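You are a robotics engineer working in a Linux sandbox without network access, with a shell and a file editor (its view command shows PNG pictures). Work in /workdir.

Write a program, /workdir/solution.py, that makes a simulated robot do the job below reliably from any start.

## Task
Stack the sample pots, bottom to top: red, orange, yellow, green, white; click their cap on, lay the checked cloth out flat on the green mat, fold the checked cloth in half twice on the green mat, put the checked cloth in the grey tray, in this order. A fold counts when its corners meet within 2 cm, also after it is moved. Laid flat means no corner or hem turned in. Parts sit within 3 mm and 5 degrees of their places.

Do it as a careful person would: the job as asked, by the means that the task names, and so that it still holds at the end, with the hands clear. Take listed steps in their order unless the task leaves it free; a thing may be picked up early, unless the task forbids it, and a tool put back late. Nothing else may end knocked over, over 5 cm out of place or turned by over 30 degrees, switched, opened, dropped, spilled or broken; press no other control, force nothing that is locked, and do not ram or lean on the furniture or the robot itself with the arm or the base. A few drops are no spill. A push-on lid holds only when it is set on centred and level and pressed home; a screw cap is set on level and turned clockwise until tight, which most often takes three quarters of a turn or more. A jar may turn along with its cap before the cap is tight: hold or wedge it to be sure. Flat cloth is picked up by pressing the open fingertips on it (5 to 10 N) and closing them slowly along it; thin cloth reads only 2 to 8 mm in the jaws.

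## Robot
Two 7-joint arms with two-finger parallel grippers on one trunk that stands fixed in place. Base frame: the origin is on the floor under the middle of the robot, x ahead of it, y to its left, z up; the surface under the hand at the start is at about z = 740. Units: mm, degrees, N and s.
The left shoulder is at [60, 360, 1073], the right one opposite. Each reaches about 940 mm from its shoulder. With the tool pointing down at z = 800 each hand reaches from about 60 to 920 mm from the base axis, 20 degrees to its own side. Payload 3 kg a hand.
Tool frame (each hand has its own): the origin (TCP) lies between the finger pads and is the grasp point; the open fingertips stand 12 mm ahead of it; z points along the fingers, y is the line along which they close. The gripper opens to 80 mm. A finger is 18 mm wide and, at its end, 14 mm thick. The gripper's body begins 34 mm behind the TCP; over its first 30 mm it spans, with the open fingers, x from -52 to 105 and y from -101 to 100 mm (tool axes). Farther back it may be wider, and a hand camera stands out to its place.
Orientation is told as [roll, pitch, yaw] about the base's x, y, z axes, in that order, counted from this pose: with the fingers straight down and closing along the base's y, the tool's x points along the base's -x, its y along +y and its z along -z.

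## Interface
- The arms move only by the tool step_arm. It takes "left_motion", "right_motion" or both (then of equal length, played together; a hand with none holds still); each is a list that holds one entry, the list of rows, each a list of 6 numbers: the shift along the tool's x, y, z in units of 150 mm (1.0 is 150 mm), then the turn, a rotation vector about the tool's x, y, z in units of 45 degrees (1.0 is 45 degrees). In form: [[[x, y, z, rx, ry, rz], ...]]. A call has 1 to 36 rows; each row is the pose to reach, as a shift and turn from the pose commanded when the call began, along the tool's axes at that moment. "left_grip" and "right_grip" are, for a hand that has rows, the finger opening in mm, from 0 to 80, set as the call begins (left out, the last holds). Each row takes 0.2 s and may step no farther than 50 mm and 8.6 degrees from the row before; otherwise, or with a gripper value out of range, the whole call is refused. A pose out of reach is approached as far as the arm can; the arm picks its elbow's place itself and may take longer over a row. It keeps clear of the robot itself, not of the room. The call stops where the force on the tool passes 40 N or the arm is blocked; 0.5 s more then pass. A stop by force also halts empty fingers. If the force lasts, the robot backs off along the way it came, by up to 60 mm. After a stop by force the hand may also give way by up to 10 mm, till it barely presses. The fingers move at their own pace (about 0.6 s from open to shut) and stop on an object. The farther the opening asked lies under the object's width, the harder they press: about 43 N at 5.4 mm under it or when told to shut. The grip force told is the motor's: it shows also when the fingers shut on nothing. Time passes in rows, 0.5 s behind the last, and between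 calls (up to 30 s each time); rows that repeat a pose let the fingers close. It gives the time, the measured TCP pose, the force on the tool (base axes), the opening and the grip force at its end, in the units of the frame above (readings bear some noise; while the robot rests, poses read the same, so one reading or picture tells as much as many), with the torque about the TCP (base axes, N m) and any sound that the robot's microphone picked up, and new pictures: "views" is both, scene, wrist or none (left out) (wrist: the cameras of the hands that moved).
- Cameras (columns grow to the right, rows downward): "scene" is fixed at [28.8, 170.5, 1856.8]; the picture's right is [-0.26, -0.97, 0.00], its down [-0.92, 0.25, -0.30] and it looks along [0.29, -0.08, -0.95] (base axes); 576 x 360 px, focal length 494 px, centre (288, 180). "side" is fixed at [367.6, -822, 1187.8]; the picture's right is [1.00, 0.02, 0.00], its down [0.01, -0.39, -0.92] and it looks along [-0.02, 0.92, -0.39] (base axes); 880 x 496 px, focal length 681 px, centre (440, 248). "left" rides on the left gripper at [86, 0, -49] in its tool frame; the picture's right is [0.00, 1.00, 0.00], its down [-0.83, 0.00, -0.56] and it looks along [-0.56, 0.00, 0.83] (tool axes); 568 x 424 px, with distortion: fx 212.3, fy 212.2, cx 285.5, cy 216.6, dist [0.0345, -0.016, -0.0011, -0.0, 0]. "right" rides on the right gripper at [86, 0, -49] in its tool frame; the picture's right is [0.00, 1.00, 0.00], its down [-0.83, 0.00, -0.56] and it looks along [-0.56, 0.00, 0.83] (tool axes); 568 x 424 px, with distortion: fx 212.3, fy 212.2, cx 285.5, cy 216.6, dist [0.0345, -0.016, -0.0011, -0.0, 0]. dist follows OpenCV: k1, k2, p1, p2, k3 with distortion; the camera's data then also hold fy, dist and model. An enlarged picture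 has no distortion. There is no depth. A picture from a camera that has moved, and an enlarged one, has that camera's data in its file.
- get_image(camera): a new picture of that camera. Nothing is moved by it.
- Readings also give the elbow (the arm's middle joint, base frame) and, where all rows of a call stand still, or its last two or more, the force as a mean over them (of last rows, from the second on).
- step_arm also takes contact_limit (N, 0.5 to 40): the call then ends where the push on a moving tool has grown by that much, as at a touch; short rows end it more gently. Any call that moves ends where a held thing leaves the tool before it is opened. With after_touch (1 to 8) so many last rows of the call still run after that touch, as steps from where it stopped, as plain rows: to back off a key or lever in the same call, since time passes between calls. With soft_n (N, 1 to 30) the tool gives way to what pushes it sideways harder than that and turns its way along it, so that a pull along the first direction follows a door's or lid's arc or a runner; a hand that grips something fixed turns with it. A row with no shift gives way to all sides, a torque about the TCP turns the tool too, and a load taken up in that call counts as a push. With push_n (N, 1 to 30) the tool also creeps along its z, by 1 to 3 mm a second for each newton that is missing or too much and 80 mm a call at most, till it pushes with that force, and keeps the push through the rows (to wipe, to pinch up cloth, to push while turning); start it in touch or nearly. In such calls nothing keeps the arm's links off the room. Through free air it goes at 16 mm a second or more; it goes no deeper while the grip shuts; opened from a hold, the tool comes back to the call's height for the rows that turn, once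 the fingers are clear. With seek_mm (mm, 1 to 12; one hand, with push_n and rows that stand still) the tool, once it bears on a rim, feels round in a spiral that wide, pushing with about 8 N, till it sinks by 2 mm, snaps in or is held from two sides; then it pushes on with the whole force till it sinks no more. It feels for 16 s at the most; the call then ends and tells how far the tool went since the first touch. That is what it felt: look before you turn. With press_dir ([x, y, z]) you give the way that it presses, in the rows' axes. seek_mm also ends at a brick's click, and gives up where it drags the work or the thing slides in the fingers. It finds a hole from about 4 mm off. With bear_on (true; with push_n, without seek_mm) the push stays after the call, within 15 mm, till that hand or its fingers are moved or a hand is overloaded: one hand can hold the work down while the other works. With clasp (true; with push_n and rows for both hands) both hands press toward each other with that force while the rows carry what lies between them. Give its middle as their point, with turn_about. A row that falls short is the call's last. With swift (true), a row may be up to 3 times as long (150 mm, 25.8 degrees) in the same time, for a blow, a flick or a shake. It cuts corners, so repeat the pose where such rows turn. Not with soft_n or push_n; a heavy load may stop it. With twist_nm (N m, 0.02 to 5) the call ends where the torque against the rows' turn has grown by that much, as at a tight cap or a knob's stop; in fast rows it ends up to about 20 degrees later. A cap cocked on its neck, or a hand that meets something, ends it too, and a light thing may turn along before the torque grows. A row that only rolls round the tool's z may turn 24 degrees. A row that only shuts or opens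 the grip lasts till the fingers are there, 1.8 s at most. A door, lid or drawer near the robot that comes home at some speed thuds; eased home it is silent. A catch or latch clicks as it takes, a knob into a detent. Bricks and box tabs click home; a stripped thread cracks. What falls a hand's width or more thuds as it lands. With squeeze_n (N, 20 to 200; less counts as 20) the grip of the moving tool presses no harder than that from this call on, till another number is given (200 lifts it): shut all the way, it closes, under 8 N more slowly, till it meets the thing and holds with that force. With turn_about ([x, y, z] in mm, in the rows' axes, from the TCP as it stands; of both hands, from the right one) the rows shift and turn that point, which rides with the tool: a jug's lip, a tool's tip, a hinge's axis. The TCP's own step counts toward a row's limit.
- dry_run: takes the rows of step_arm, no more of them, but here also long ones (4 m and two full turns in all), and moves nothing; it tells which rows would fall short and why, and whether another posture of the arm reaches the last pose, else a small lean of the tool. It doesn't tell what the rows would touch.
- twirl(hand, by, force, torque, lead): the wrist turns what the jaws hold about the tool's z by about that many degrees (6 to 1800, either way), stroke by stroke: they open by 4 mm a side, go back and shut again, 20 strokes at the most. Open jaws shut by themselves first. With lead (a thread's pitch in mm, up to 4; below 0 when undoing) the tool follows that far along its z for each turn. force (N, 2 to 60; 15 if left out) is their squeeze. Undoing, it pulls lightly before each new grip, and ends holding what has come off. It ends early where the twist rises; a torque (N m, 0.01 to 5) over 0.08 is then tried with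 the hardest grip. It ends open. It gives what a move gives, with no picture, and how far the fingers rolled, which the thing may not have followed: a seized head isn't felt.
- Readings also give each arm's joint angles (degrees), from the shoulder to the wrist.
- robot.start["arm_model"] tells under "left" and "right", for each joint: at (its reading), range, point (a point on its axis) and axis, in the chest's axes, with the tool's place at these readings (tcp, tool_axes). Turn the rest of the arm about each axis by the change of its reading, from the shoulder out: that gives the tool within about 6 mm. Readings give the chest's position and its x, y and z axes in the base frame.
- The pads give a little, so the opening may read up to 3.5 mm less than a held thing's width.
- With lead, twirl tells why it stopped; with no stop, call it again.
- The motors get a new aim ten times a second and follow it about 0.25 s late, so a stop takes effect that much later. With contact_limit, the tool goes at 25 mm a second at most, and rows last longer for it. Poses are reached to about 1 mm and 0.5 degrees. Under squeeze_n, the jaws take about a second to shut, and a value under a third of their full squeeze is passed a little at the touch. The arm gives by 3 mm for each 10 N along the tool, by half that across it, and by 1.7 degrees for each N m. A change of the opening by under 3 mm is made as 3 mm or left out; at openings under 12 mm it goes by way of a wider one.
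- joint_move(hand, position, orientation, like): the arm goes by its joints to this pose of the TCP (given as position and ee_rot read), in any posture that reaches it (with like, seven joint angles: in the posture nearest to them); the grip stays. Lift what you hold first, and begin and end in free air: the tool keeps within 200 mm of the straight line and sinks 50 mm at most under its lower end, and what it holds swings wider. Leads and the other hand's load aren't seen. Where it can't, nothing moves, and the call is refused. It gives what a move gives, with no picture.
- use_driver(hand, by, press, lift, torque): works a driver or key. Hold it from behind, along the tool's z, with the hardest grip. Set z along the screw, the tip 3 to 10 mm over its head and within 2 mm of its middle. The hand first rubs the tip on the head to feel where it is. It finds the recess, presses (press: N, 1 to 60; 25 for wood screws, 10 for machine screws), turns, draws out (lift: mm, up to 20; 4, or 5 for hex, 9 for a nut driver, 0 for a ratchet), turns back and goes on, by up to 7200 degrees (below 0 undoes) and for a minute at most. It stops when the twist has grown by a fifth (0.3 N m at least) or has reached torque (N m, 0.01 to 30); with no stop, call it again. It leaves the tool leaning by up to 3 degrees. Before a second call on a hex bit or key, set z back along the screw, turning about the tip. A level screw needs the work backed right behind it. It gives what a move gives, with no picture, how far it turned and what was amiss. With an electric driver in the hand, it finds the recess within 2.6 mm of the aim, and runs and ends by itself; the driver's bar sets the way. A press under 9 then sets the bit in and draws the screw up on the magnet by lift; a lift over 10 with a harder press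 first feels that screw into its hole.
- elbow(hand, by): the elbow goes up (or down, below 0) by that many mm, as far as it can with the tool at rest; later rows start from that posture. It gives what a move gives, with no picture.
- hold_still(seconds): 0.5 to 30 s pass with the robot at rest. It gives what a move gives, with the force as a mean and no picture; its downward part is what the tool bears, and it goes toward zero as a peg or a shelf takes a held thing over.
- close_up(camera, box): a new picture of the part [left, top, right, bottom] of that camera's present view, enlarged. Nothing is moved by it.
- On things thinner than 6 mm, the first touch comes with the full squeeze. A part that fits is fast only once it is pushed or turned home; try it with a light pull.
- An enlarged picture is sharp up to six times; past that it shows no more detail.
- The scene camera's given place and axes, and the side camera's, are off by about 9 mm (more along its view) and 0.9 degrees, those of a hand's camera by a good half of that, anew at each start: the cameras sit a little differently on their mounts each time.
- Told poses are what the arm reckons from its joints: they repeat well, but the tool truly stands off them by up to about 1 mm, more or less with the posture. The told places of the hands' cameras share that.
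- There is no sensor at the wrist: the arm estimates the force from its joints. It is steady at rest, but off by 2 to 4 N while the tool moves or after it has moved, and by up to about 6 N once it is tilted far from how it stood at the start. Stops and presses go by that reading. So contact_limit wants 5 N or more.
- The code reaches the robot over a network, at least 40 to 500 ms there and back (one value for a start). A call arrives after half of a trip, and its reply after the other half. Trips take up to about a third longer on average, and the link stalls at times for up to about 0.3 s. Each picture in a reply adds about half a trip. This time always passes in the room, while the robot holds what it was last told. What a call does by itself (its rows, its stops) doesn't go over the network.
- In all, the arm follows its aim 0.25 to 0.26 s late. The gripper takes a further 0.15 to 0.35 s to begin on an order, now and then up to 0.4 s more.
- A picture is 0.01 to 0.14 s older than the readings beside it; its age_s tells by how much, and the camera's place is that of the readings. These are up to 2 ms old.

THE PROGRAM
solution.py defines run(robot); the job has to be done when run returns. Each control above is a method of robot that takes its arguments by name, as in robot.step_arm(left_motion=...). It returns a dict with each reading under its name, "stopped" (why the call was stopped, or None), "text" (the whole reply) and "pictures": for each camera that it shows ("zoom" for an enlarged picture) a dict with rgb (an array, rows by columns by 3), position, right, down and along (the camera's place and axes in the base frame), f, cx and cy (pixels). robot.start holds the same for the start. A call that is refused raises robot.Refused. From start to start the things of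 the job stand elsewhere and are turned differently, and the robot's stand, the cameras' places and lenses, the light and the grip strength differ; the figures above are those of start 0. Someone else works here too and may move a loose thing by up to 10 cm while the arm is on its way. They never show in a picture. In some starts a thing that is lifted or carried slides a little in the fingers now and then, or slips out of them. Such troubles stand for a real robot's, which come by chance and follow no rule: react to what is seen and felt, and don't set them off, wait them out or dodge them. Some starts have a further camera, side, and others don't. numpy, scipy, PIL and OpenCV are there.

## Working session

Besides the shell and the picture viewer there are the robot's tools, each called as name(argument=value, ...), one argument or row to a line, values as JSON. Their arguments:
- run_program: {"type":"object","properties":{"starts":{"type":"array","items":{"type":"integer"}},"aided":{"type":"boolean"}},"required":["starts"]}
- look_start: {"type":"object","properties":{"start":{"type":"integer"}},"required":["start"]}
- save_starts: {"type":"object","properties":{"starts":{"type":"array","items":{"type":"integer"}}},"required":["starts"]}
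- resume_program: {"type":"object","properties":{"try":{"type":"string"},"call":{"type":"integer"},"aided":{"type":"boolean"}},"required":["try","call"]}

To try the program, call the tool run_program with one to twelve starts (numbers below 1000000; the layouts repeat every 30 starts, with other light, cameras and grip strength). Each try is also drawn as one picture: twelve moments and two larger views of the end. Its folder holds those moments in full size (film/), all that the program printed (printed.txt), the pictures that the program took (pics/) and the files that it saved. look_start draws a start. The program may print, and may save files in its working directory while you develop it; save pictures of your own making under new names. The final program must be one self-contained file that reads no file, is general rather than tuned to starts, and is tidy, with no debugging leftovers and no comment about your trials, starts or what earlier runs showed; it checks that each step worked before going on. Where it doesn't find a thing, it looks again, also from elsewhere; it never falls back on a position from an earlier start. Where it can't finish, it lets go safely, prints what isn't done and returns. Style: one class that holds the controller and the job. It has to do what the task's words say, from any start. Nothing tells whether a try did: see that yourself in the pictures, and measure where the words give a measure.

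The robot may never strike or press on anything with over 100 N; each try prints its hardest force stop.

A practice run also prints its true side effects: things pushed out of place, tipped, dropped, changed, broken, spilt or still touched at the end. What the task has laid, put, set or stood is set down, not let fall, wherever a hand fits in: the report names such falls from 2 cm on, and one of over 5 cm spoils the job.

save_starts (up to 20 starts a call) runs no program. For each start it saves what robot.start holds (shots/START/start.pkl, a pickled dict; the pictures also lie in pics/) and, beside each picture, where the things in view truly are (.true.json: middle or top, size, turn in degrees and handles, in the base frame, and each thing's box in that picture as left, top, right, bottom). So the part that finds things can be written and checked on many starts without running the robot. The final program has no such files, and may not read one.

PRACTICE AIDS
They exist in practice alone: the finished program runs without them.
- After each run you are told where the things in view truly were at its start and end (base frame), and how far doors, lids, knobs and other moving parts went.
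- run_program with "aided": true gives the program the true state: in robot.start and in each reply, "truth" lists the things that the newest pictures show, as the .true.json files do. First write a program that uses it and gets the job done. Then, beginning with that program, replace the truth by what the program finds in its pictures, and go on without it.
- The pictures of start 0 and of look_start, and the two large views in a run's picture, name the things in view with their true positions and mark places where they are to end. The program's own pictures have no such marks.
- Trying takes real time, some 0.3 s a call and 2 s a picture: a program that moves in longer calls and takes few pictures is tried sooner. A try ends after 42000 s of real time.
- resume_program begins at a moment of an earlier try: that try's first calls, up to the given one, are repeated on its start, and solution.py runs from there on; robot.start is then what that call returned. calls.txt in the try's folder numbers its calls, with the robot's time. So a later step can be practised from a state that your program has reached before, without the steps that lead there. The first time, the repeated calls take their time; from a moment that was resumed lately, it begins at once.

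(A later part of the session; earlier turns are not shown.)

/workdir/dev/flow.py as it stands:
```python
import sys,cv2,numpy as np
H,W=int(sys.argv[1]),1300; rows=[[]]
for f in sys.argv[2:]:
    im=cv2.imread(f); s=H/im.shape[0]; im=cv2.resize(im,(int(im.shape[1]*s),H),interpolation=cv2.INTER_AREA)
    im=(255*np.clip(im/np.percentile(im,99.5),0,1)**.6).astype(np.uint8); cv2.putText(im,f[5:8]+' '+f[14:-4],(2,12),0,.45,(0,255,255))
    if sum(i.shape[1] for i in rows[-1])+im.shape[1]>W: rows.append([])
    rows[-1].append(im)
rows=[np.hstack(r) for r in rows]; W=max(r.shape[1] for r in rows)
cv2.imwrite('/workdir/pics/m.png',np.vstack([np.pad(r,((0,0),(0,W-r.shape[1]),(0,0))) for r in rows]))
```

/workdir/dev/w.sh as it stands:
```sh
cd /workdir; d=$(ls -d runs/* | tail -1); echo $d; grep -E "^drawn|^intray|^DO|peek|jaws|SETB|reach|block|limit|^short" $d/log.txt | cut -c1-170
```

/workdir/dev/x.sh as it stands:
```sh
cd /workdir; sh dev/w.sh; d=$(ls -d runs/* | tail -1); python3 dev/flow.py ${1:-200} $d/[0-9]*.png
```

resume_program(
  try="121_start218",
  call=319,
  aided=true,
)

```text
start 218: the program crashed; ended at 583 s after 29 calls; force stops 0; side effects: checked cloth is still touched; picture: runs/139_start218/film.png
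truly, at the start (base frame, mm): red sample pot middle [397.0, 17.0, 760.0], turned -23.0 degrees; orange sample pot middle [322.0, -185.0, 760.0], turned -80.0 degrees; yellow sample pot middle [404.0, -174.0, 760.0], turned 61.0 degrees; green sample pot middle [391.0, -77.0, 760.0], turned -114.0 degrees; white sample pot middle [302.0, 39.0, 760.0], turned -103.0 degrees; black pot cap middle [299.0, -55.0, 748.0], turned -153.0 degrees; checked cloth middle [486.0, 278.0, 764.0], its own corners [[459.0, 250.0, 741.0], [525.0, 181.0, 741.0], [432.0, 258.0, 772.0], [423.0, 429.0, 741.0]], 17% lying open; green mat top [498.0, 345.0, 740.0], turned -90.0 degrees; grey tray top [573.0, -95.0, 744.0], turned -90.0 degrees; grey tray middle [573.0, -95.0, 755.0], turned -90.0 degrees
truly, at the end (base frame, mm): red sample pot middle [752.0, -167.0, 760.0], turned -73.0 degrees; orange sample pot middle [752.0, -168.0, 794.0], turned -130.0 degrees; yellow sample pot middle [752.0, -168.0, 828.0], turned 11.0 degrees; green sample pot middle [752.0, -168.0, 862.0], turned -164.0 degrees; white sample pot middle [752.0, -168.0, 896.0], turned -151.0 degrees; black pot cap middle [752.0, -168.0, 919.0], turned 141.0 degrees; checked cloth middle [563.0, -96.0, 794.0], its own corners [[470.0, -38.0, 748.0], [469.0, -46.0, 748.0], [476.0, -39.0, 751.0], [478.0, -34.0, 745.0]], 14% lying open; green mat top [498.0, 345.0, 740.0], turned -90.0 degrees; grey tray top [573.0, -95.0, 744.0], turned -90.0 degrees; grey tray middle [573.0, -95.0, 755.0], turned -90.0 degrees
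Traceback (most recent call last):
  File "solution.py", line 1533, in run
    put2(j,((220,80),(110,125),(40,125),(10,70),(-4,0)))
    ~~~~^^^^^^^^^^^^^^^^^^^^^^^^^^^^^^^^^^^^^^^^^^^^^^^^
  File "solution.py", line 1525, in put2
    for st in path[2:]: j.carry({"right": over(st)}, step=10); rel(j,f'at{st[0]}',j.tray[0]+20*Z)
                                                               ~~~^^^^^^^^^^^^^^^^^^^^^^^^^^^^^^^
  File "solution.py", line 1476, in rel
    jaws(j,name,'left',[int(max(0,u-r)),int(max(0,v-r*.75)),int(min(568,u+r)),int(min(424,v+r*.75))])
    ~~~~^^^^^^^^^^^^^^^^^^^^^^^^^^^^^^^^^^^^^^^^^^^^^^^^^^^^^^^^^^^^^^^^^^^^^^^^^^^^^^^^^^^^^^^^^^^^^
  File "solution.py", line 1416, in jaws
    o=j.robot.close_up(camera=h,box=list(box)); cv2.imwrite(f'{j.robot.n:03d}_{name}.png',o['pictures']['zoom']['rgb'][...,::-1])
  File "solution.py", line 1388, in f
    o=getattr(s.r,name)(**k); s.n+=1; s.note(o)
Refused: 432 is not a number from 0 to 424
```

```bash
cd /workdir; sh dev/x.sh 300
```

```text
runs/139_start218
peek a [[-9, -7, -1], [-6, -13, -8], [0, 0, 7]] m 14 3.9
```

View /workdir/pics/m.png

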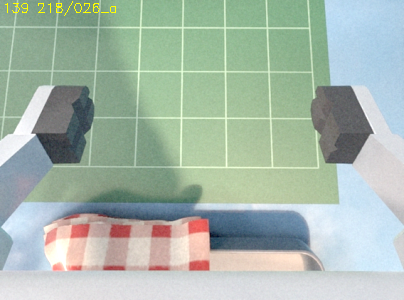

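```bash
cd /workdir && ls src dev && wc -l src/*.py && cat src/a_head.py src/d_cloth.py src/e_core.py
```

```text
dev:
L
ap.py
base0.py
bc.py
big.py
cc.py
cl0.py
cs.py
cu.py
cz.py
dbg.py
dn.py
ev.py
ev.sh
f1.py
f2.py
f3.py
f4.py
f5.py
fd.py
fg.py
fl.py
flow.py
g2.py
gg.py
h0.txt
h61.txt
h62.txt
h77.txt
h8.txt
hd.sh
j2.py
jw.py
l.sh
lab_0.py
lab_e.py
lab_f.py
lab_g.py
lab_h.py
lab_i.py
lab_j.py
lab_k.py
lab_n.py
lab_t.py
last.sh
ld.py
lg.sh
mk.sh
mont.py
o2.py
o3.py
op.py
p1.py
ph.py
pin.py
pt.py
put.py
pv.py
r_all.py
r_cloth.py
r_h.py
r_p.py
r_pots.py
r_q.py
r_spread.py
r_t.py
r_two.py
r_var.py
res.py
rows.py
sh.py
sp.py
sub.py
t1.py
t2.py
t3.py
t4.py
t5.py
t6.py
t7.py
t8.py
t9.py
tops.py
trial.py
tv.py
v.sh
v0.py
w.sh
which.py
x.sh
z.py

src:
a_head.py
b_cam.py
c_pots.py
d_cloth.py
e_core.py
f_pots.py
g_spread.py
h_fold.py
z_run.py
  116 src/a_head.py
  175 src/b_cam.py
   62 src/c_pots.py
  173 src/d_cloth.py
  138 src/e_core.py
  147 src/f_pots.py
  344 src/g_spread.py
  214 src/h_fold.py
    4 src/z_run.py
 1373 total
"""Stacks and caps the sample pots, then spreads the checked cloth, folds it twice and puts it in the tray.

Everything is found with the hand cameras, whose mounts are first calibrated on the grid of the mat.
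Lengths are in mm, angles in degrees, and places in the base frame.
"""
from contextlib import suppress
from itertools import permutations

import cv2
import numpy as np
from scipy import ndimage, optimize
from scipy.spatial import cKDTree
from scipy.spatial.transform import Rotation

HANDS = ("left", "right")
SIDE = {"left": 1, "right": -1}
X, Y, Z = np.eye(3)
SHOULDER = {hand: 60 * X + 360 * SIDE[hand] * Y for hand in HANDS}
WRIST = 207.0           # how far the wrist is behind the TCP
SWIFT = 148.0           # the length of a row in a fling
FINGER_LINE = 0.24      # the fingers hide what lies lower than this in a hand picture (tangent of the angle)

TABLE, TABLE_EDGE = 740.0, 235.0
MAT = np.array([440.0, 570.0])
MAT_GRID = 50.0
TRAY = np.array([229.0, 259.0])
TRAY_RIM, TRAY_FLOOR = 30.0, 4.0

# The parts of the stack from the bottom up, with their looks as looks_of tells them.
PARTS = {"red": (1.0, 0.0, 0), "orange": (0.45, -0.5, 0), "yellow": (0.1, -0.75, 0), "green": (-0.15, -0.75, 0),
         "white": (0.08, -0.1, 0), "cap": (0.0, 0.0, 1)}
POT_RADIUS, POT_HEIGHT, CAP_HEIGHT, NESTING = 26.0, 40.0, 17.0, 6.0

LONG, SHORT, CHECK_PERIOD = 412.0, 352.0, 40.0
# The least and the greatest length and width that the cloth shows when it is roughly spread, and after each good fold.
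SPREAD = (388, 328), (436, 376)
FOLDED = ((398, 338), (428, 368)), ((202, 342), (222, 370)), ((200, 170), (225, 195))
BITE = 30.0             # how much of a corner the jaws take
TWO_LAYERS = 3.1        # the widest opening of jaws that hold a ridge of single cloth
WIDEST = np.hypot(LONG, SHORT) - 2 * BITE
GAP = 8.0               # how far outside an edge the outer finger comes down for a pinch
PAT = 4.5               # the height at which the fingertips flatten cloth without bearing on the mat
# How the hands take the cloth: the yaw that each prefers, counted from the straight way out of its shoulder, and its pitch.
CASTING = {"left": (69, 25), "right": (-69, 15)}
LAYING = {"left": (69, 0), "right": (40, 0)}
# The way of a hand that casts hanging cloth out behind it: along the mat and above it, in lengths of the cloth.
CAST = ((0.59, 0.93), (0.41, 0.92), (0.22, 0.92), (0.04, 0.92), (0.22, 0.83), (1.0, 0.02))
STEPS = 300             # how often the cloth is looked at and handled before the job is given up


class Setback(Exception):
    """A step did not work, but may be tried again."""


class GiveUp(Exception):
    """The job cannot be finished."""


# Geometry

def at(point, height):
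    return np.array([point[0], point[1], height], float)


def unit(vector):
    return vector / np.linalg.norm(vector)


def apart(first, second):
    """The distance between points, seen from above."""
    return np.linalg.norm((first - second)[..., :2], axis=-1)


def heading(angle):
    return np.cos(np.radians(angle)) * X + np.sin(np.radians(angle)) * Y


def bearing(vector):
    return np.degrees(np.arctan2(vector[1], vector[0]))


def nearest_turn(angle, wanted, period):
    return wanted + (angle - wanted + period / 2) % period - period / 2


def turn(rotation_vector):
    return Rotation.from_rotvec(rotation_vector, degrees=True).as_matrix()


def turn_between(first, second):
    return Rotation.from_matrix(first.T @ second).as_rotvec(degrees=True)


def tool(yaw=0.0, pitch=0.0, roll=0.0):
    """The tool's axes; a positive pitch leans the hand so that its camera rises."""
    return Rotation.from_euler("xyz", [roll, pitch, yaw], degrees=True).as_matrix() @ np.diag([-1.0, 1.0, -1.0])


def pointed(axes, towards, angle):
    """These axes, leaned so that the fingers point a little towards a level direction."""
    return turn(np.cross(-Z, towards) * angle) @ axes


def jaws_along(hand, point, direction, hold):
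    """The axes within a hand's range at which its jaws close best along a level direction, and how far they are off."""
    straight, (preferred, pitch) = bearing(point - SHOULDER[hand]), hold[hand]
    yaw = nearest_turn(bearing(direction) + 90, straight + preferred, 180)
    skew = np.clip(yaw, straight - 120, straight + 120) - yaw
    return tool(yaw + skew, max(pitch, np.interp(apart(point, SHOULDER[hand]), [265, 315], [15, 0]))), skew


def tcp_over(point, axes):
    """Where the TCP is when the lowest edges of the fingertips are at this point."""
    return point - 12 * axes[:, 2] + 9 * axes[:, 0] * np.clip(10 * axes[2, 0], -1, 1)


# The cloth, as the points of the table that it covers, one to the square mm

def cloth_coloured(rgb):
    red, blue = tints(rgb)
    return (red > -0.06) & (blue > -0.6)


def find_cloth(picture, mat):
    """The largest patch of cloth colour that has red checks all over, or None."""
    grid = level_grid(mat + 2 * Z, (330, 400))
    rgb, seen = colours_at(picture, grid)
    coloured = cloth_coloured(rgb) & seen
    checked = cv2.dilate((coloured & (tints(rgb)[0] > 0.6)).astype(np.uint8), disc(30))
    patches = ndimage.label(cv2.morphologyEx(checked * coloured, cv2.MORPH_OPEN, disc(2)))[0]
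    sizes = np.bincount(patches.ravel(), minlength=2)[1:]
    return grid[ndimage.binary_fill_holes(patches == 1 + sizes.argmax())] if sizes.max() > 8000 else None


def dyed_part(picture, cloth):
    """The cloth without its white checks, which can't be told from a grey ground."""
    grid = level_grid(np.round(cloth.mean(0)), (260, 260))
    red = tints(colours_at(picture, grid)[0], 1.5)[0]
    within = cKDTree(cloth).query(grid, distance_upper_bound=1)[0] < 1
    dyed = within & (red > np.percentile(red[within], [25, 65]).mean())
    return grid[cv2.morphologyEx(dyed.astype(np.uint8), cv2.MORPH_OPEN, disc(4)) > 0]


def tip_of(cloth, direction):
    """The tip of the cloth that points farthest in this direction, and the way from it into the cloth."""
    tip = cloth[np.argmax(cloth @ direction)]
    return tip, unit(cloth[np.linalg.norm(cloth - tip, axis=1) < 40].mean(0) - tip)


def clean_corners(picture, cloth):
    """The cloth's tips as (point, inward, score); a corner that lies open, with checks square to its hems, scores 1."""
    steps = np.arange(3, 59, 2.0)
    along, across = np.meshgrid(steps, steps)
    waves = [wave(2 * np.pi * way.ravel() / CHECK_PERIOD) for way in (along, across) for wave in (np.sin, np.cos)]
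    checks = np.linalg.qr(np.transpose(waves - np.mean(waves, axis=1, keepdims=True)))[0]
    found = []
    for direction in range(0, 360, 15):
        tip, inward = tip_of(cloth, heading(direction))
        quarters = np.sum(np.linalg.norm(cloth - tip, axis=1) < 50) / (np.pi / 4 * 50 ** 2)
        for angle in bearing(inward) + np.arange(-8, 9, 4):
            square = tip + along[..., None] * heading(angle - 45) + across[..., None] * heading(angle + 45)
            red = tints(colours_at(picture, square)[0])[0].ravel()
            fit = np.sum((red @ checks) ** 2) / (red.var() * len(red) + 1e-6)
            found.append((tip, heading(angle), fit - 0.5 * abs(quarters - 1.08)))
    found.sort(key=lambda corner: -corner[2])
    return [corner for index, corner in enumerate(found)
            if all(np.linalg.norm(corner[0] - other[0]) > 30 for other in found[:index])]


def hem_line(cloth, outward):
    """The straight line along the cloth's outermost stretches on this side, as a normal and its product with them."""
    along = np.cross(Z, outward)
    slots = np.round(cloth @ along / 10).astype(int)
    labels = np.unique(slots)
    labels = labels[len(labels) // 10:len(labels) - len(labels) // 10]
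    places, reaches = 10.0 * labels, ndimage.maximum(cloth @ outward, slots - slots.min(), labels - slots.min())
    weights = np.ones(len(places))
    for _ in range(6):
        slope, offset = np.polyfit(places, reaches, 1, w=weights)
        weights = 1 / (1 + np.maximum(slope * places + offset - reaches, 0))
    return (outward - slope * along)[:2], offset


def corners_of(cloth):
    """Where the sides of cloth that lies about square to the table meet, by the signs of x and y from its middle."""
    angle = nearest_turn(cv2.minAreaRect(cloth[:, :2].astype(np.float32))[2], 0, 90)
    ends = {x: hem_line(cloth, x * heading(angle)) for x in (1, -1)}
    sides = {y: hem_line(cloth, y * heading(angle + 90)) for y in (1, -1)}
    return {(x, y): at(np.linalg.lstsq(*zip(ends[x], sides[y]), rcond=None)[0], TABLE) for x in ends for y in sides}


def lie_of(cloth):
    """The middle of the cloth's outline, and its turn."""
    corners = corners_of(cloth)
    return np.mean([*corners.values()], axis=0), bearing(sum(y * corner for (_, y), corner in corners.items())) - 90


def sides_of(cloth):
    """The lengths of the far and the left side, and those of the near and the right side."""
    corners = corners_of(cloth)
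    return np.array([[apart(corners[s, 1], corners[s, -1]), apart(corners[1, s], corners[-1, s])] for s in (1, -1)])


def measures(cloth, least, most, filled=0.955):
    """Whether the cloth fills an outline that lies across the table and has sides within these limits."""
    sides = sides_of(cloth)
    return ((least < sides) & (sides < most)).all() and len(cloth) > filled * sides.mean(0).prod()


def dents_of(cloth):
    """Where a corner or hem falls short of the cloth's straight outline, as (depth, point, outward), deepest first."""
    corners = corners_of(cloth)
    rim = [(corner, unit(x * X + y * Y)) for (x, y), corner in corners.items()]
    for sign in (1, -1):
        rim += [(point, sign * X) for point in np.linspace(corners[sign, -1], corners[sign, 1], 28)[2:-2]]
        rim += [(point, sign * Y) for point in np.linspace(corners[-1, sign], corners[1, sign], 24)[2:-2]]
    depths = cKDTree(cloth[:, :2]).query([point[:2] for point, _ in rim])[0]
    dents = []
    for index in np.argsort(-depths):
        if all(apart(rim[index][0], point) > 45 for _, point, _ in dents):
            dents.append((depths[index], *rim[index]))
    return dents


def lies_flat(cloth, slack):
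    return measures(cloth, *FOLDED[0]) and len(cloth) > 0.975 * LONG * SHORT and dents_of(cloth)[0][0] < slack


def corner_frame(cloth, x, y):
    """The corner with these signs, and the ways from it along its two sides."""
    corners = corners_of(cloth)
    return corners[x, y], np.array([unit(corners[-x, y] - corners[x, y]), unit(corners[x, -y] - corners[x, y])])


def check_phases(picture, corner, sides, start=25, periods=2):
    """Where the red stripes lie along the two sides that run from a corner, as the angles of complex numbers."""
    steps = start + np.arange(periods * CHECK_PERIOD)
    red = tints(colours_at(picture, corner + steps[:, None, None] * sides[0] + steps[:, None] * sides[1])[0])[0]
    return np.array([red.mean(1), red.mean(0)]) @ np.exp(2j * np.pi * steps / CHECK_PERIOD)


def stripe_phase(picture, middle, along):
    """Where the red stripes lie round this point along a level direction, as the angle of a complex number."""
    steps = np.arange(CHECK_PERIOD) - CHECK_PERIOD / 2
    patch = middle + steps[:, None, None] * along + np.arange(-4, 5)[:, None] * np.cross(Z, along)
    return tints(colours_at(picture, patch)[0])[0].mean(1) @ np.exp(2j * np.pi * steps / CHECK_PERIOD)


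def check_shift(phases, reference, about=0):
    """How far the checks are shifted along both sides, taking the shift that is nearest to what is expected."""
    return nearest_turn(np.angle(phases / reference) * CHECK_PERIOD / (2 * np.pi), about, CHECK_PERIOD)


def shortfall(picture, corner, sides, reference):
    """How far the top layer's corner lies from this one, told by the phases that its checks had on the flat cloth."""
    rough = check_shift(check_phases(picture, corner, sides), reference, 12)
    return np.linalg.norm(rough + check_shift(check_phases(picture, corner + rough @ sides, sides, 8, 1), reference))


def lies_across(cloth):
    """Whether the cloth reaches as far across the table, and as far along it, as if its long hems ran across."""
    depth, width = np.ptp(cloth @ turn(lie_of(cloth)[1] * Z), axis=0)[:2]
    return SHORT - 40 < depth < SHORT + 28 < width < LONG + 40


def far_tips(cloth):
    """The (point, inward) far corners of cloth that lies about square to the table, for both hands."""
    ways = {hand: heading(lie_of(cloth)[1] + 45 * SIDE[hand]) for hand in HANDS}
    return {hand: (cloth[cloth @ way > (cloth @ way).max() - 5].mean(0), -way) for hand, way in ways.items()}


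def near_tip(cloth, side):
    """Where the near corner on this side would reach if it lay open, and the way out of the cloth there."""
    corner, sides = corner_frame(cloth, -1, side)
    part = cloth[apart(cloth, corner) < apart(cloth, corner).min() + 70]
    return corner + ((part - corner) @ sides.T).min(0) @ sides, -unit(sides.sum(0))


def far_long_hem(corners):
    """The (point, inward) corners of a long hem that lies open on the cloth's far side, for both hands, or None."""
    for left, right in permutations([corner for corner in corners if corner[2] > 0.45], 2):
        hem = left[0] - right[0]
        square = bearing(hem) + 90
        skews = nearest_turn(np.array([bearing(left[1]) - 45, bearing(right[1]) + 45]) - square, 0, 360)
        if SHORT + 20 < np.linalg.norm(hem) < LONG + 15 and abs(square - 180) < 25 and np.abs(skews).max() < 32:
            return {"left": left[:2], "right": right[:2]}
    return None


class Job:
    """The controller of both arms and the job that it does."""

    def __init__(self, robot):
        self.robot = robot
        self.state = robot.start
        self.aim = {hand: self.pose(hand) for hand in HANDS}
        self.mount = {hand: np.zeros(6) for hand in HANDS}
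        self.mat = self.tray = self.view = None
        self.heard = ""
        self.stack = []
        self.corners = []
        self.misses = []
        self.phases = {}
        self.flings = self.lays = self.smoothings = self.span = self.folds = 0

    # Moving

    def pose(self, hand):
        roll, pitch, yaw = self.state[hand + "_ee_rot"]
        return np.array(self.state[hand + "_position"], float), tool(yaw, pitch, roll)

    def place(self, hand):
        return self.pose(hand)[0]

    def opening(self, hand):
        return self.state[hand + "_opening"]

    def rows_through(self, ways, step):
        """Evenly spaced poses that take each hand through its waypoints, all hands in step."""
        rows = {hand: [self.aim[hand]] for hand in ways}
        for goals in zip(*ways.values()):
            legs = {hand: (*rows[hand][-1], point - rows[hand][-1][0], turn_between(rows[hand][-1][1], axes))
                    for hand, (point, axes) in zip(ways, goals)}
            count = max(max(np.linalg.norm(shift) / step, np.linalg.norm(spin) / (24 if step == SWIFT else 8))
                        for _, _, shift, spin in legs.values())
            shares = np.linspace(0, 1, max(1, int(np.ceil(count))) + 1)[1:]
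            for hand, (point, axes, shift, spin) in legs.items():
                rows[hand] += [(point + share * shift, axes @ turn(share * spin)) for share in shares]
        return {hand: poses[1:] for hand, poses in rows.items()}

    def move(self, ways, step=40.0, grip=None, rest=0, pressing=False, **options):
        """Takes hands to a (point, axes) pose or through a list of them; returns why it stopped early, or None."""
        ways = {hand: way if isinstance(way, list) else [way] for hand, way in ways.items()}
        rows = self.rows_through({hand: way + way[-1:] * rest for hand, way in ways.items()}, step)
        if grip is not None:
            options.update({hand + "_grip": float(grip) for hand in ways})
        for first in range(0, len(next(iter(rows.values()))), 36):
            for hand in ways:
                origin, frame = self.aim[hand]
                part = rows[hand][first:first + 36]
                options[hand + "_motion"] = [[[*map(float, (point - origin) @ frame / 150),
                                               *map(float, turn_between(frame, axes) / 45)] for point, axes in part]]
                self.aim[hand] = part[-1]
            self.state = self.robot.step_arm(swift=step == SWIFT, **options)
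            self.heard += self.state["text"].partition("heard")[2]
            for hand in ways:
                (point, axes), (aimed_point, aimed_axes) = self.pose(hand), self.aim[hand]
                astray = np.linalg.norm(point - aimed_point) > 2 or np.linalg.norm(turn_between(axes, aimed_axes)) > 1
                if self.state["stopped"] or (astray and not pressing):
                    self.aim[hand] = point, axes
            if self.state["stopped"] or "out of reach" in self.state["text"]:
                break
        return self.state["stopped"]

    def travel(self, ways, **options):
        """A move that nothing should stop."""
        stopped = self.move(ways, **options)
        if stopped:
            raise Setback(stopped)

    def shifted(self, hand, shift):
        return self.aim[hand][0] + shift, self.aim[hand][1]

    def raised(self, hand, height):
        """The pose to which a hand rises; close to its shoulder it has to lean out to do so."""
        point, axes = self.shifted(hand, Z * max(0.0, height - self.aim[hand][0][2]))
        cramped = np.clip(325 - apart(point - WRIST * axes[:, 2], SHOULDER[hand]), 0, 80)
        return point, pointed(axes, unit(at(SHOULDER[hand] - point, 0)), np.degrees(cramped / WRIST))

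    def set_grip(self, hands, opening, **options):
        return self.move({hand: self.aim[hand] for hand in hands}, grip=opening, **options)

    def untwist(self, hand):
        """Brings the elbow back up if the arm has swung it aside to reach a place near its shoulder."""
        if abs(self.state[hand + "_joint angles"][2]) > 45:
            like = [bearing(self.place(hand) - SHOULDER[hand]), 0, 0, 120, 0, 60, 0]
            try:
                self.state = self.robot.joint_move(hand=hand, position=self.state[hand + "_position"],
                                                   orientation=self.state[hand + "_ee_rot"], like=[*map(float, like)])
            except self.robot.Refused:
                return
            self.aim[hand] = self.pose(hand)

    # Looking

    def picture(self, hand, box=None):
        reply = self.robot.close_up(camera=hand, box=box) if box else self.robot.get_image(camera=hand)
        return remounted(next(iter(reply["pictures"].values())), self.mount[hand])

    def get_bearings(self):
        """Finds the mat and calibrates both hand cameras on its grid."""
        aside = at((500, -330), 1080), tool()
        for y in (300, 450, 150):
            self.travel({"left": (at((580, y), 1130), tool(0, 24)), "right": aside}, grip=80)
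            overview = self.picture("left")
            self.mat = find_mat(overview)
            if self.mat is not None:
                break
        else:
            raise GiveUp("the green mat was not found")
        stations = {"left": [(120, 0, 260, tool(0, 30)), (80, 60, 160, tool(70)), (80, 0, 160, tool()),
                             (80, -30, 160, tool(-90))],
                    "right": [(-20, -220, 240, tool(40, 25)), (-50, -200, 160, tool(120)),
                              (-20, -200, 160, tool(-30))]}
        for shift in (0 * X, 30 * X + 20 * Z):
            views = []
            for hand, poses in stations.items():
                for *offset, axes in poses:
                    self.travel({hand: (self.mat + offset + shift, axes)})
                    views.append((hand, self.picture(hand)))
                self.park(hand)
            mounts, misfit = fit_mounts(views, self.mat)
            if misfit < 0.8:
                self.mount = mounts
                refined = find_mat(remounted(overview, mounts["left"]))
                self.mat = self.mat if refined is None else refined
                return
        raise GiveUp("the hand cameras could not be calibrated")

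    def berth(self, hand):
        return self.mat + ([0, 250, 310] if hand == "left" else [-20, -480, 310]), tool()

    def park(self, *hands):
        for hand in hands:
            self.travel({hand: [self.raised(hand, 880), self.berth(hand)]})
            self.untwist(hand)
```

```bash
cd /workdir && cat src/h_fold.py src/z_run.py
```

```text
    # Folding and putting away

    def take_crease(self, poses, width):
        """Gathers the cloth under these poses into a ridge, and eases the jaws to free what is caught under the tips."""
        for _ in range(3):
            self.hover(poses, grip=width, squeeze_n=200)
            self.gather({hand: (*pose, 0 * X) for hand, pose in poses.items()}, width)
            self.move({hand: (point + 6 * Z, axes) for hand, (point, axes) in poses.items()}, squeeze_n=200)
            for hand in poses:
                self.regrip(hand)
            poses = {hand: pose for hand, pose in poses.items() if not self.holds_cloth(hand)}
            if not poses:
                return
        raise Setback("the cloth could not be pinched up")

    def catch_ridge(self, poses, spot, across):
        """Draws the right hand's ridge across the cloth, and closes the left hand on it where it rises at this spot.

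        Pressing there would gather the upper layer alone. Returns how far the cloth was drawn.
        """
        def shifted(hand, shift):
            return poses[hand][0] + shift, poses[hand][1]

        def flanks(picture, middle):
            return np.array([stripe_phase(picture, middle + 62 * way + 5 * Z, -way) for way in (along, -along)])

        along = np.cross(across, Z)
        flat, drawn_in = flanks(self.view, spot), np.zeros(2)
        self.travel({"left": [shifted("left", 60 * Z), shifted("left", 12 * Z)]}, grip=44, squeeze_n=200)
        for pull in range(6, 70, 7):
            shift = -pull * across
            self.travel({"left": shifted("left", shift + 12 * Z), "right": shifted("right", shift + (22 + pull / 3) * Z)},
                        step=6)
            drawn_in = check_shift(flanks(self.picture("left"), spot + shift), flat, drawn_in)
            if drawn_in.sum() > 20:
                self.travel({"left": shifted("left", shift + np.diff(drawn_in) / 2 * along + 5 * Z)}, grip=30, rest=1)
                for opening in (14, 0):
                    self.set_grip(["left"], opening, rest=3)
                if self.opening("left") > TWO_LAYERS:
                    return shift
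                self.set_grip(["left"], 44)
        raise Setback("the ridge did not reach the left hand")

    def hang_and_trail(self, poses, hang, angle, goal):
        """Lifts the crease that was taken at these poses until both halves hang together, and lays them at the goal.

        The halves hang down this far, and the crease faces along the angle. They are drawn up over the table's near
        edge, so that no corner is set down on its tip and tucked under.
        """
        middle, spin = at(np.mean([point for point, _ in poses.values()], axis=0), TABLE), turn(-angle * Z)

        def through(*stations):
            return {hand: [(at((x, goal[1]), TABLE + height) + spin @ (point - middle), pointed(spin @ axes, -X, lean))
                           for x, height, lean in stations] for hand, (point, axes) in poses.items()}

        beyond = TABLE_EDGE - 25
        self.carry({hand: (point + (hang + 30) * Z, axes) for hand, (point, axes) in poses.items()}, step=20)
        self.carry(through((400, hang + 30, 25), (beyond, hang + 20, 45), (beyond, hang - 55, 45)), step=25, rest=2)
        self.carry(through((goal[0] - hang, hang - 55, 40), (goal[0], 20, 27)), step=15)
        self.set_grip(poses, 22)
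        self.move(through((goal[0] + 25, 45, 27)), step=5, grip=22)
        self.let_go(*poses)
        self.park("right")
        self.folds, self.smoothings = self.folds + 1, 0

    def fold_first(self, cloth):
        """The near hem may be wavy, so its middle is told by the stripe that runs to it from the far hem's middle."""
        self.phases = {signs: check_phases(self.view, *corner_frame(cloth, *signs)) for signs in ((-1, 1), (1, 1))}
        corners, angle = corners_of(cloth), lie_of(cloth)[1]
        far, near = ((corners[x, 1] + corners[x, -1]) / 2 - 19 * x * heading(angle) for x in (1, -1))
        along = heading(angle + 90)
        near = near + check_shift(*(stripe_phase(self.view, spot, along) for spot in (near, far))) * along
        angle = bearing(far - near)
        poses = {hand: (tcp_over(spot, tool()), tool(angle)) for hand, spot in zip(HANDS, (far, near))}
        goal = at((495, self.lane - 20), TABLE)
        self.take_crease(poses, 55)
        self.hang_and_trail(poses, LONG / 2 - 20, angle - 90, goal + (LONG / 4 - 30) * X)
        self.slide(goal, tool(), goal, tool(-70))

    def fold_second(self, cloth):
        """The crease is so short that the hands have to lean apart."""
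        corners = corners_of(cloth)
        free, joined = ((corners[1, y] + corners[-1, y]) / 2 for y in (1, -1))
        across, angle = unit(free - joined), bearing(free - joined) - 90
        grips = {"left": (free - 16 * across, tool(angle - 90, -12)), "right": (joined + 11 * across, tool(angle + 90, -7))}
        poses = {hand: (tcp_over(*grip), grip[1]) for hand, grip in grips.items()}
        self.hover({"left": (free + 45 * across, grips["left"][1])})
        self.take_crease({"right": poses["right"]}, 52)
        shift = self.catch_ridge(poses, grips["left"][0], across)
        self.hang_and_trail({hand: (point + shift, axes) for hand, (point, axes) in poses.items()}, SHORT / 2 - 20, angle,
                            at((490, max(self.by_tray[1], 150)), TABLE))

    @property
    def by_tray(self):
        """Where the folded cloth lies before it goes into the tray."""
        return at((self.tray[0][0] - 170, max(self.tray[0][1] + 272, self.mat[1] - 168)), TABLE)

    def corners_meet(self, cloth, slack):
        """Whether the corners of the top layer are as good as at those of the folded cloth's outline."""
        frames = {signs: corner_frame(cloth, *signs) for signs in list(self.phases)[:3 - self.folds]}
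        return all(shortfall(self.view, corner + 6 * self.folds * Z, sides, self.phases[signs]) < slack
                   for signs, (corner, sides) in frames.items())

    def put_in_tray(self, cloth):
        """Takes the cloth where both folds meet, so that no layer can slide, and trails it over the rim."""
        self.park("left")
        self.locate_tray()
        corners = corners_of(cloth)
        inward = unit(corners[-1, 1] - corners[1, -1])
        self.pinch({"right": (corners[1, -1], inward)}, LAYING, 60, roll=2.5, creep=0.6)
        middle, angle, _ = self.tray
        end = at(middle - 70 * heading(angle + 131), TABLE + TRAY_FLOOR + 20)

        def over_tray(*stations):
            return [(end + before * heading(angle + 134) + height * Z, tool(angle + 42)) for before, height in stations]

        lift = [self.shifted("right", 15 * inward + 50 * Z), self.shifted("right", 80 * Z)]
        self.carry({"right": lift + over_tray((220, 72))}, step=15)
        self.overview()
        self.carry({"right": over_tray((100, 72), (45, 50), (0, 0))}, step=8)
        self.set_grip(["right"], 16)
        self.move({"right": over_tray((0, 10), (-26, 12), (-26, 0), (-26, 0), (-20, 120))}, step=6, grip=16)

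    def cloth_in_tray(self):
        """The cloth if it lies in the tray or over its rim, else None."""
        floor = at(self.tray[0], TABLE + TRAY_FLOOR)
        for _ in self.survey(floor - self.mat, floor - self.mat + [-40, 60, 0]):
            cloth = self.see_cloth("right", floor)
            if cloth is not None and outside(cloth, *self.tray).min() < -40:
                return dyed_part(self.view, cloth)
        return None

    def take_from_tray(self, cloth):
        inner = cloth[outside(cloth, *self.tray) < outside(cloth, *self.tray).min() + 30].mean(0)
        spot = self.tray[0] + np.clip(inner - self.tray[0], -55, 55)
        point = tcp_over(at(spot, TABLE + TRAY_FLOOR), tool())
        self.take_crease({"right": (point, tool())}, 70)
        self.carry({"right": self.raised("right", 1180)}, step=20)
        self.put_down()
        self.park("right")

    def check_tray(self):
        """Tells whether the cloth lies folded in the tray; if it is there but not so, it goes back on the mat."""
        self.put_down()
        self.park("left")
        cloth = self.cloth_in_tray()
        if cloth is None:
            raise Setback("the cloth was not found")
        if self.folds == 2 and self.lies_stowed(cloth):
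            return True
        self.folds = 0
        self.take_from_tray(cloth)
        return False

    def lies_stowed(self, cloth):
        return (measures(cloth, (190, 160), (232, 205), 0.5) and self.corners_meet(cloth, 18)
                and outside(cloth, *self.tray).max() < 10)

    def tend_cloth(self):
        """Looks at the cloth and does the next thing that it needs; tells whether it then lies folded in the tray."""
        cloth = self.overview()
        if cloth is None or np.median(outside(cloth, *self.tray)) < 0:
            return self.check_tray()
        middle, angle = lie_of(cloth)
        lane = at((490, self.lane), TABLE)
        if not self.folds:
            if self.holds_cloth("right") or not lies_flat(cloth, 7.5 if self.smoothings < 2 else 11.5):
                self.spread(cloth)
            elif apart(middle, lane) > 30 or outside(cloth, self.mat, 0, MAT).max() > 0:
                self.drag(cloth, lane)
            else:
                self.fold_first(cloth)
        elif not measures(cloth, *FOLDED[self.folds]) or not self.corners_meet(cloth, 17):
            self.shake_out(cloth)
        elif self.folds == 1:
            self.fold_second(cloth)
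        elif not self.smoothings:
            self.smoothings = 1
            self.smooth(corners_of(cloth)[-1, 1], heading(angle + 135), 14)
        elif apart(middle, self.by_tray) > 14 or abs(angle) > 6:
            self.drag(cloth, self.by_tray)
        else:
            self.put_in_tray(cloth)
            return self.check_tray()
        return False

    def fold_cloth(self):
        for _ in range(STEPS):
            try:
                if self.tend_cloth():
                    return
            except Setback:
                self.clear_hands()
        raise GiveUp("the cloth did not come to lie as it should")

    # The whole job

    def clear_hands(self):
        self.put_down()
        for hand in HANDS[::-1]:
            self.move({hand: self.berth(hand)})
            self.untwist(hand)

    def run(self):
        to_do = ["stacking and capping the pots", "laying out and folding the cloth, and putting it in the tray"]
        try:
            self.get_bearings()
            for step in (self.stack_pots, self.fold_cloth):
                step()
                self.clear_hands()
                del to_do[0]
        except (GiveUp, Setback, self.robot.Refused) as reason:
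            print(f"Stopped, because {reason}. Not done: {'; '.join(to_do)}.")
            self.clear_hands()


def run(robot):
    Job(robot).run()
```

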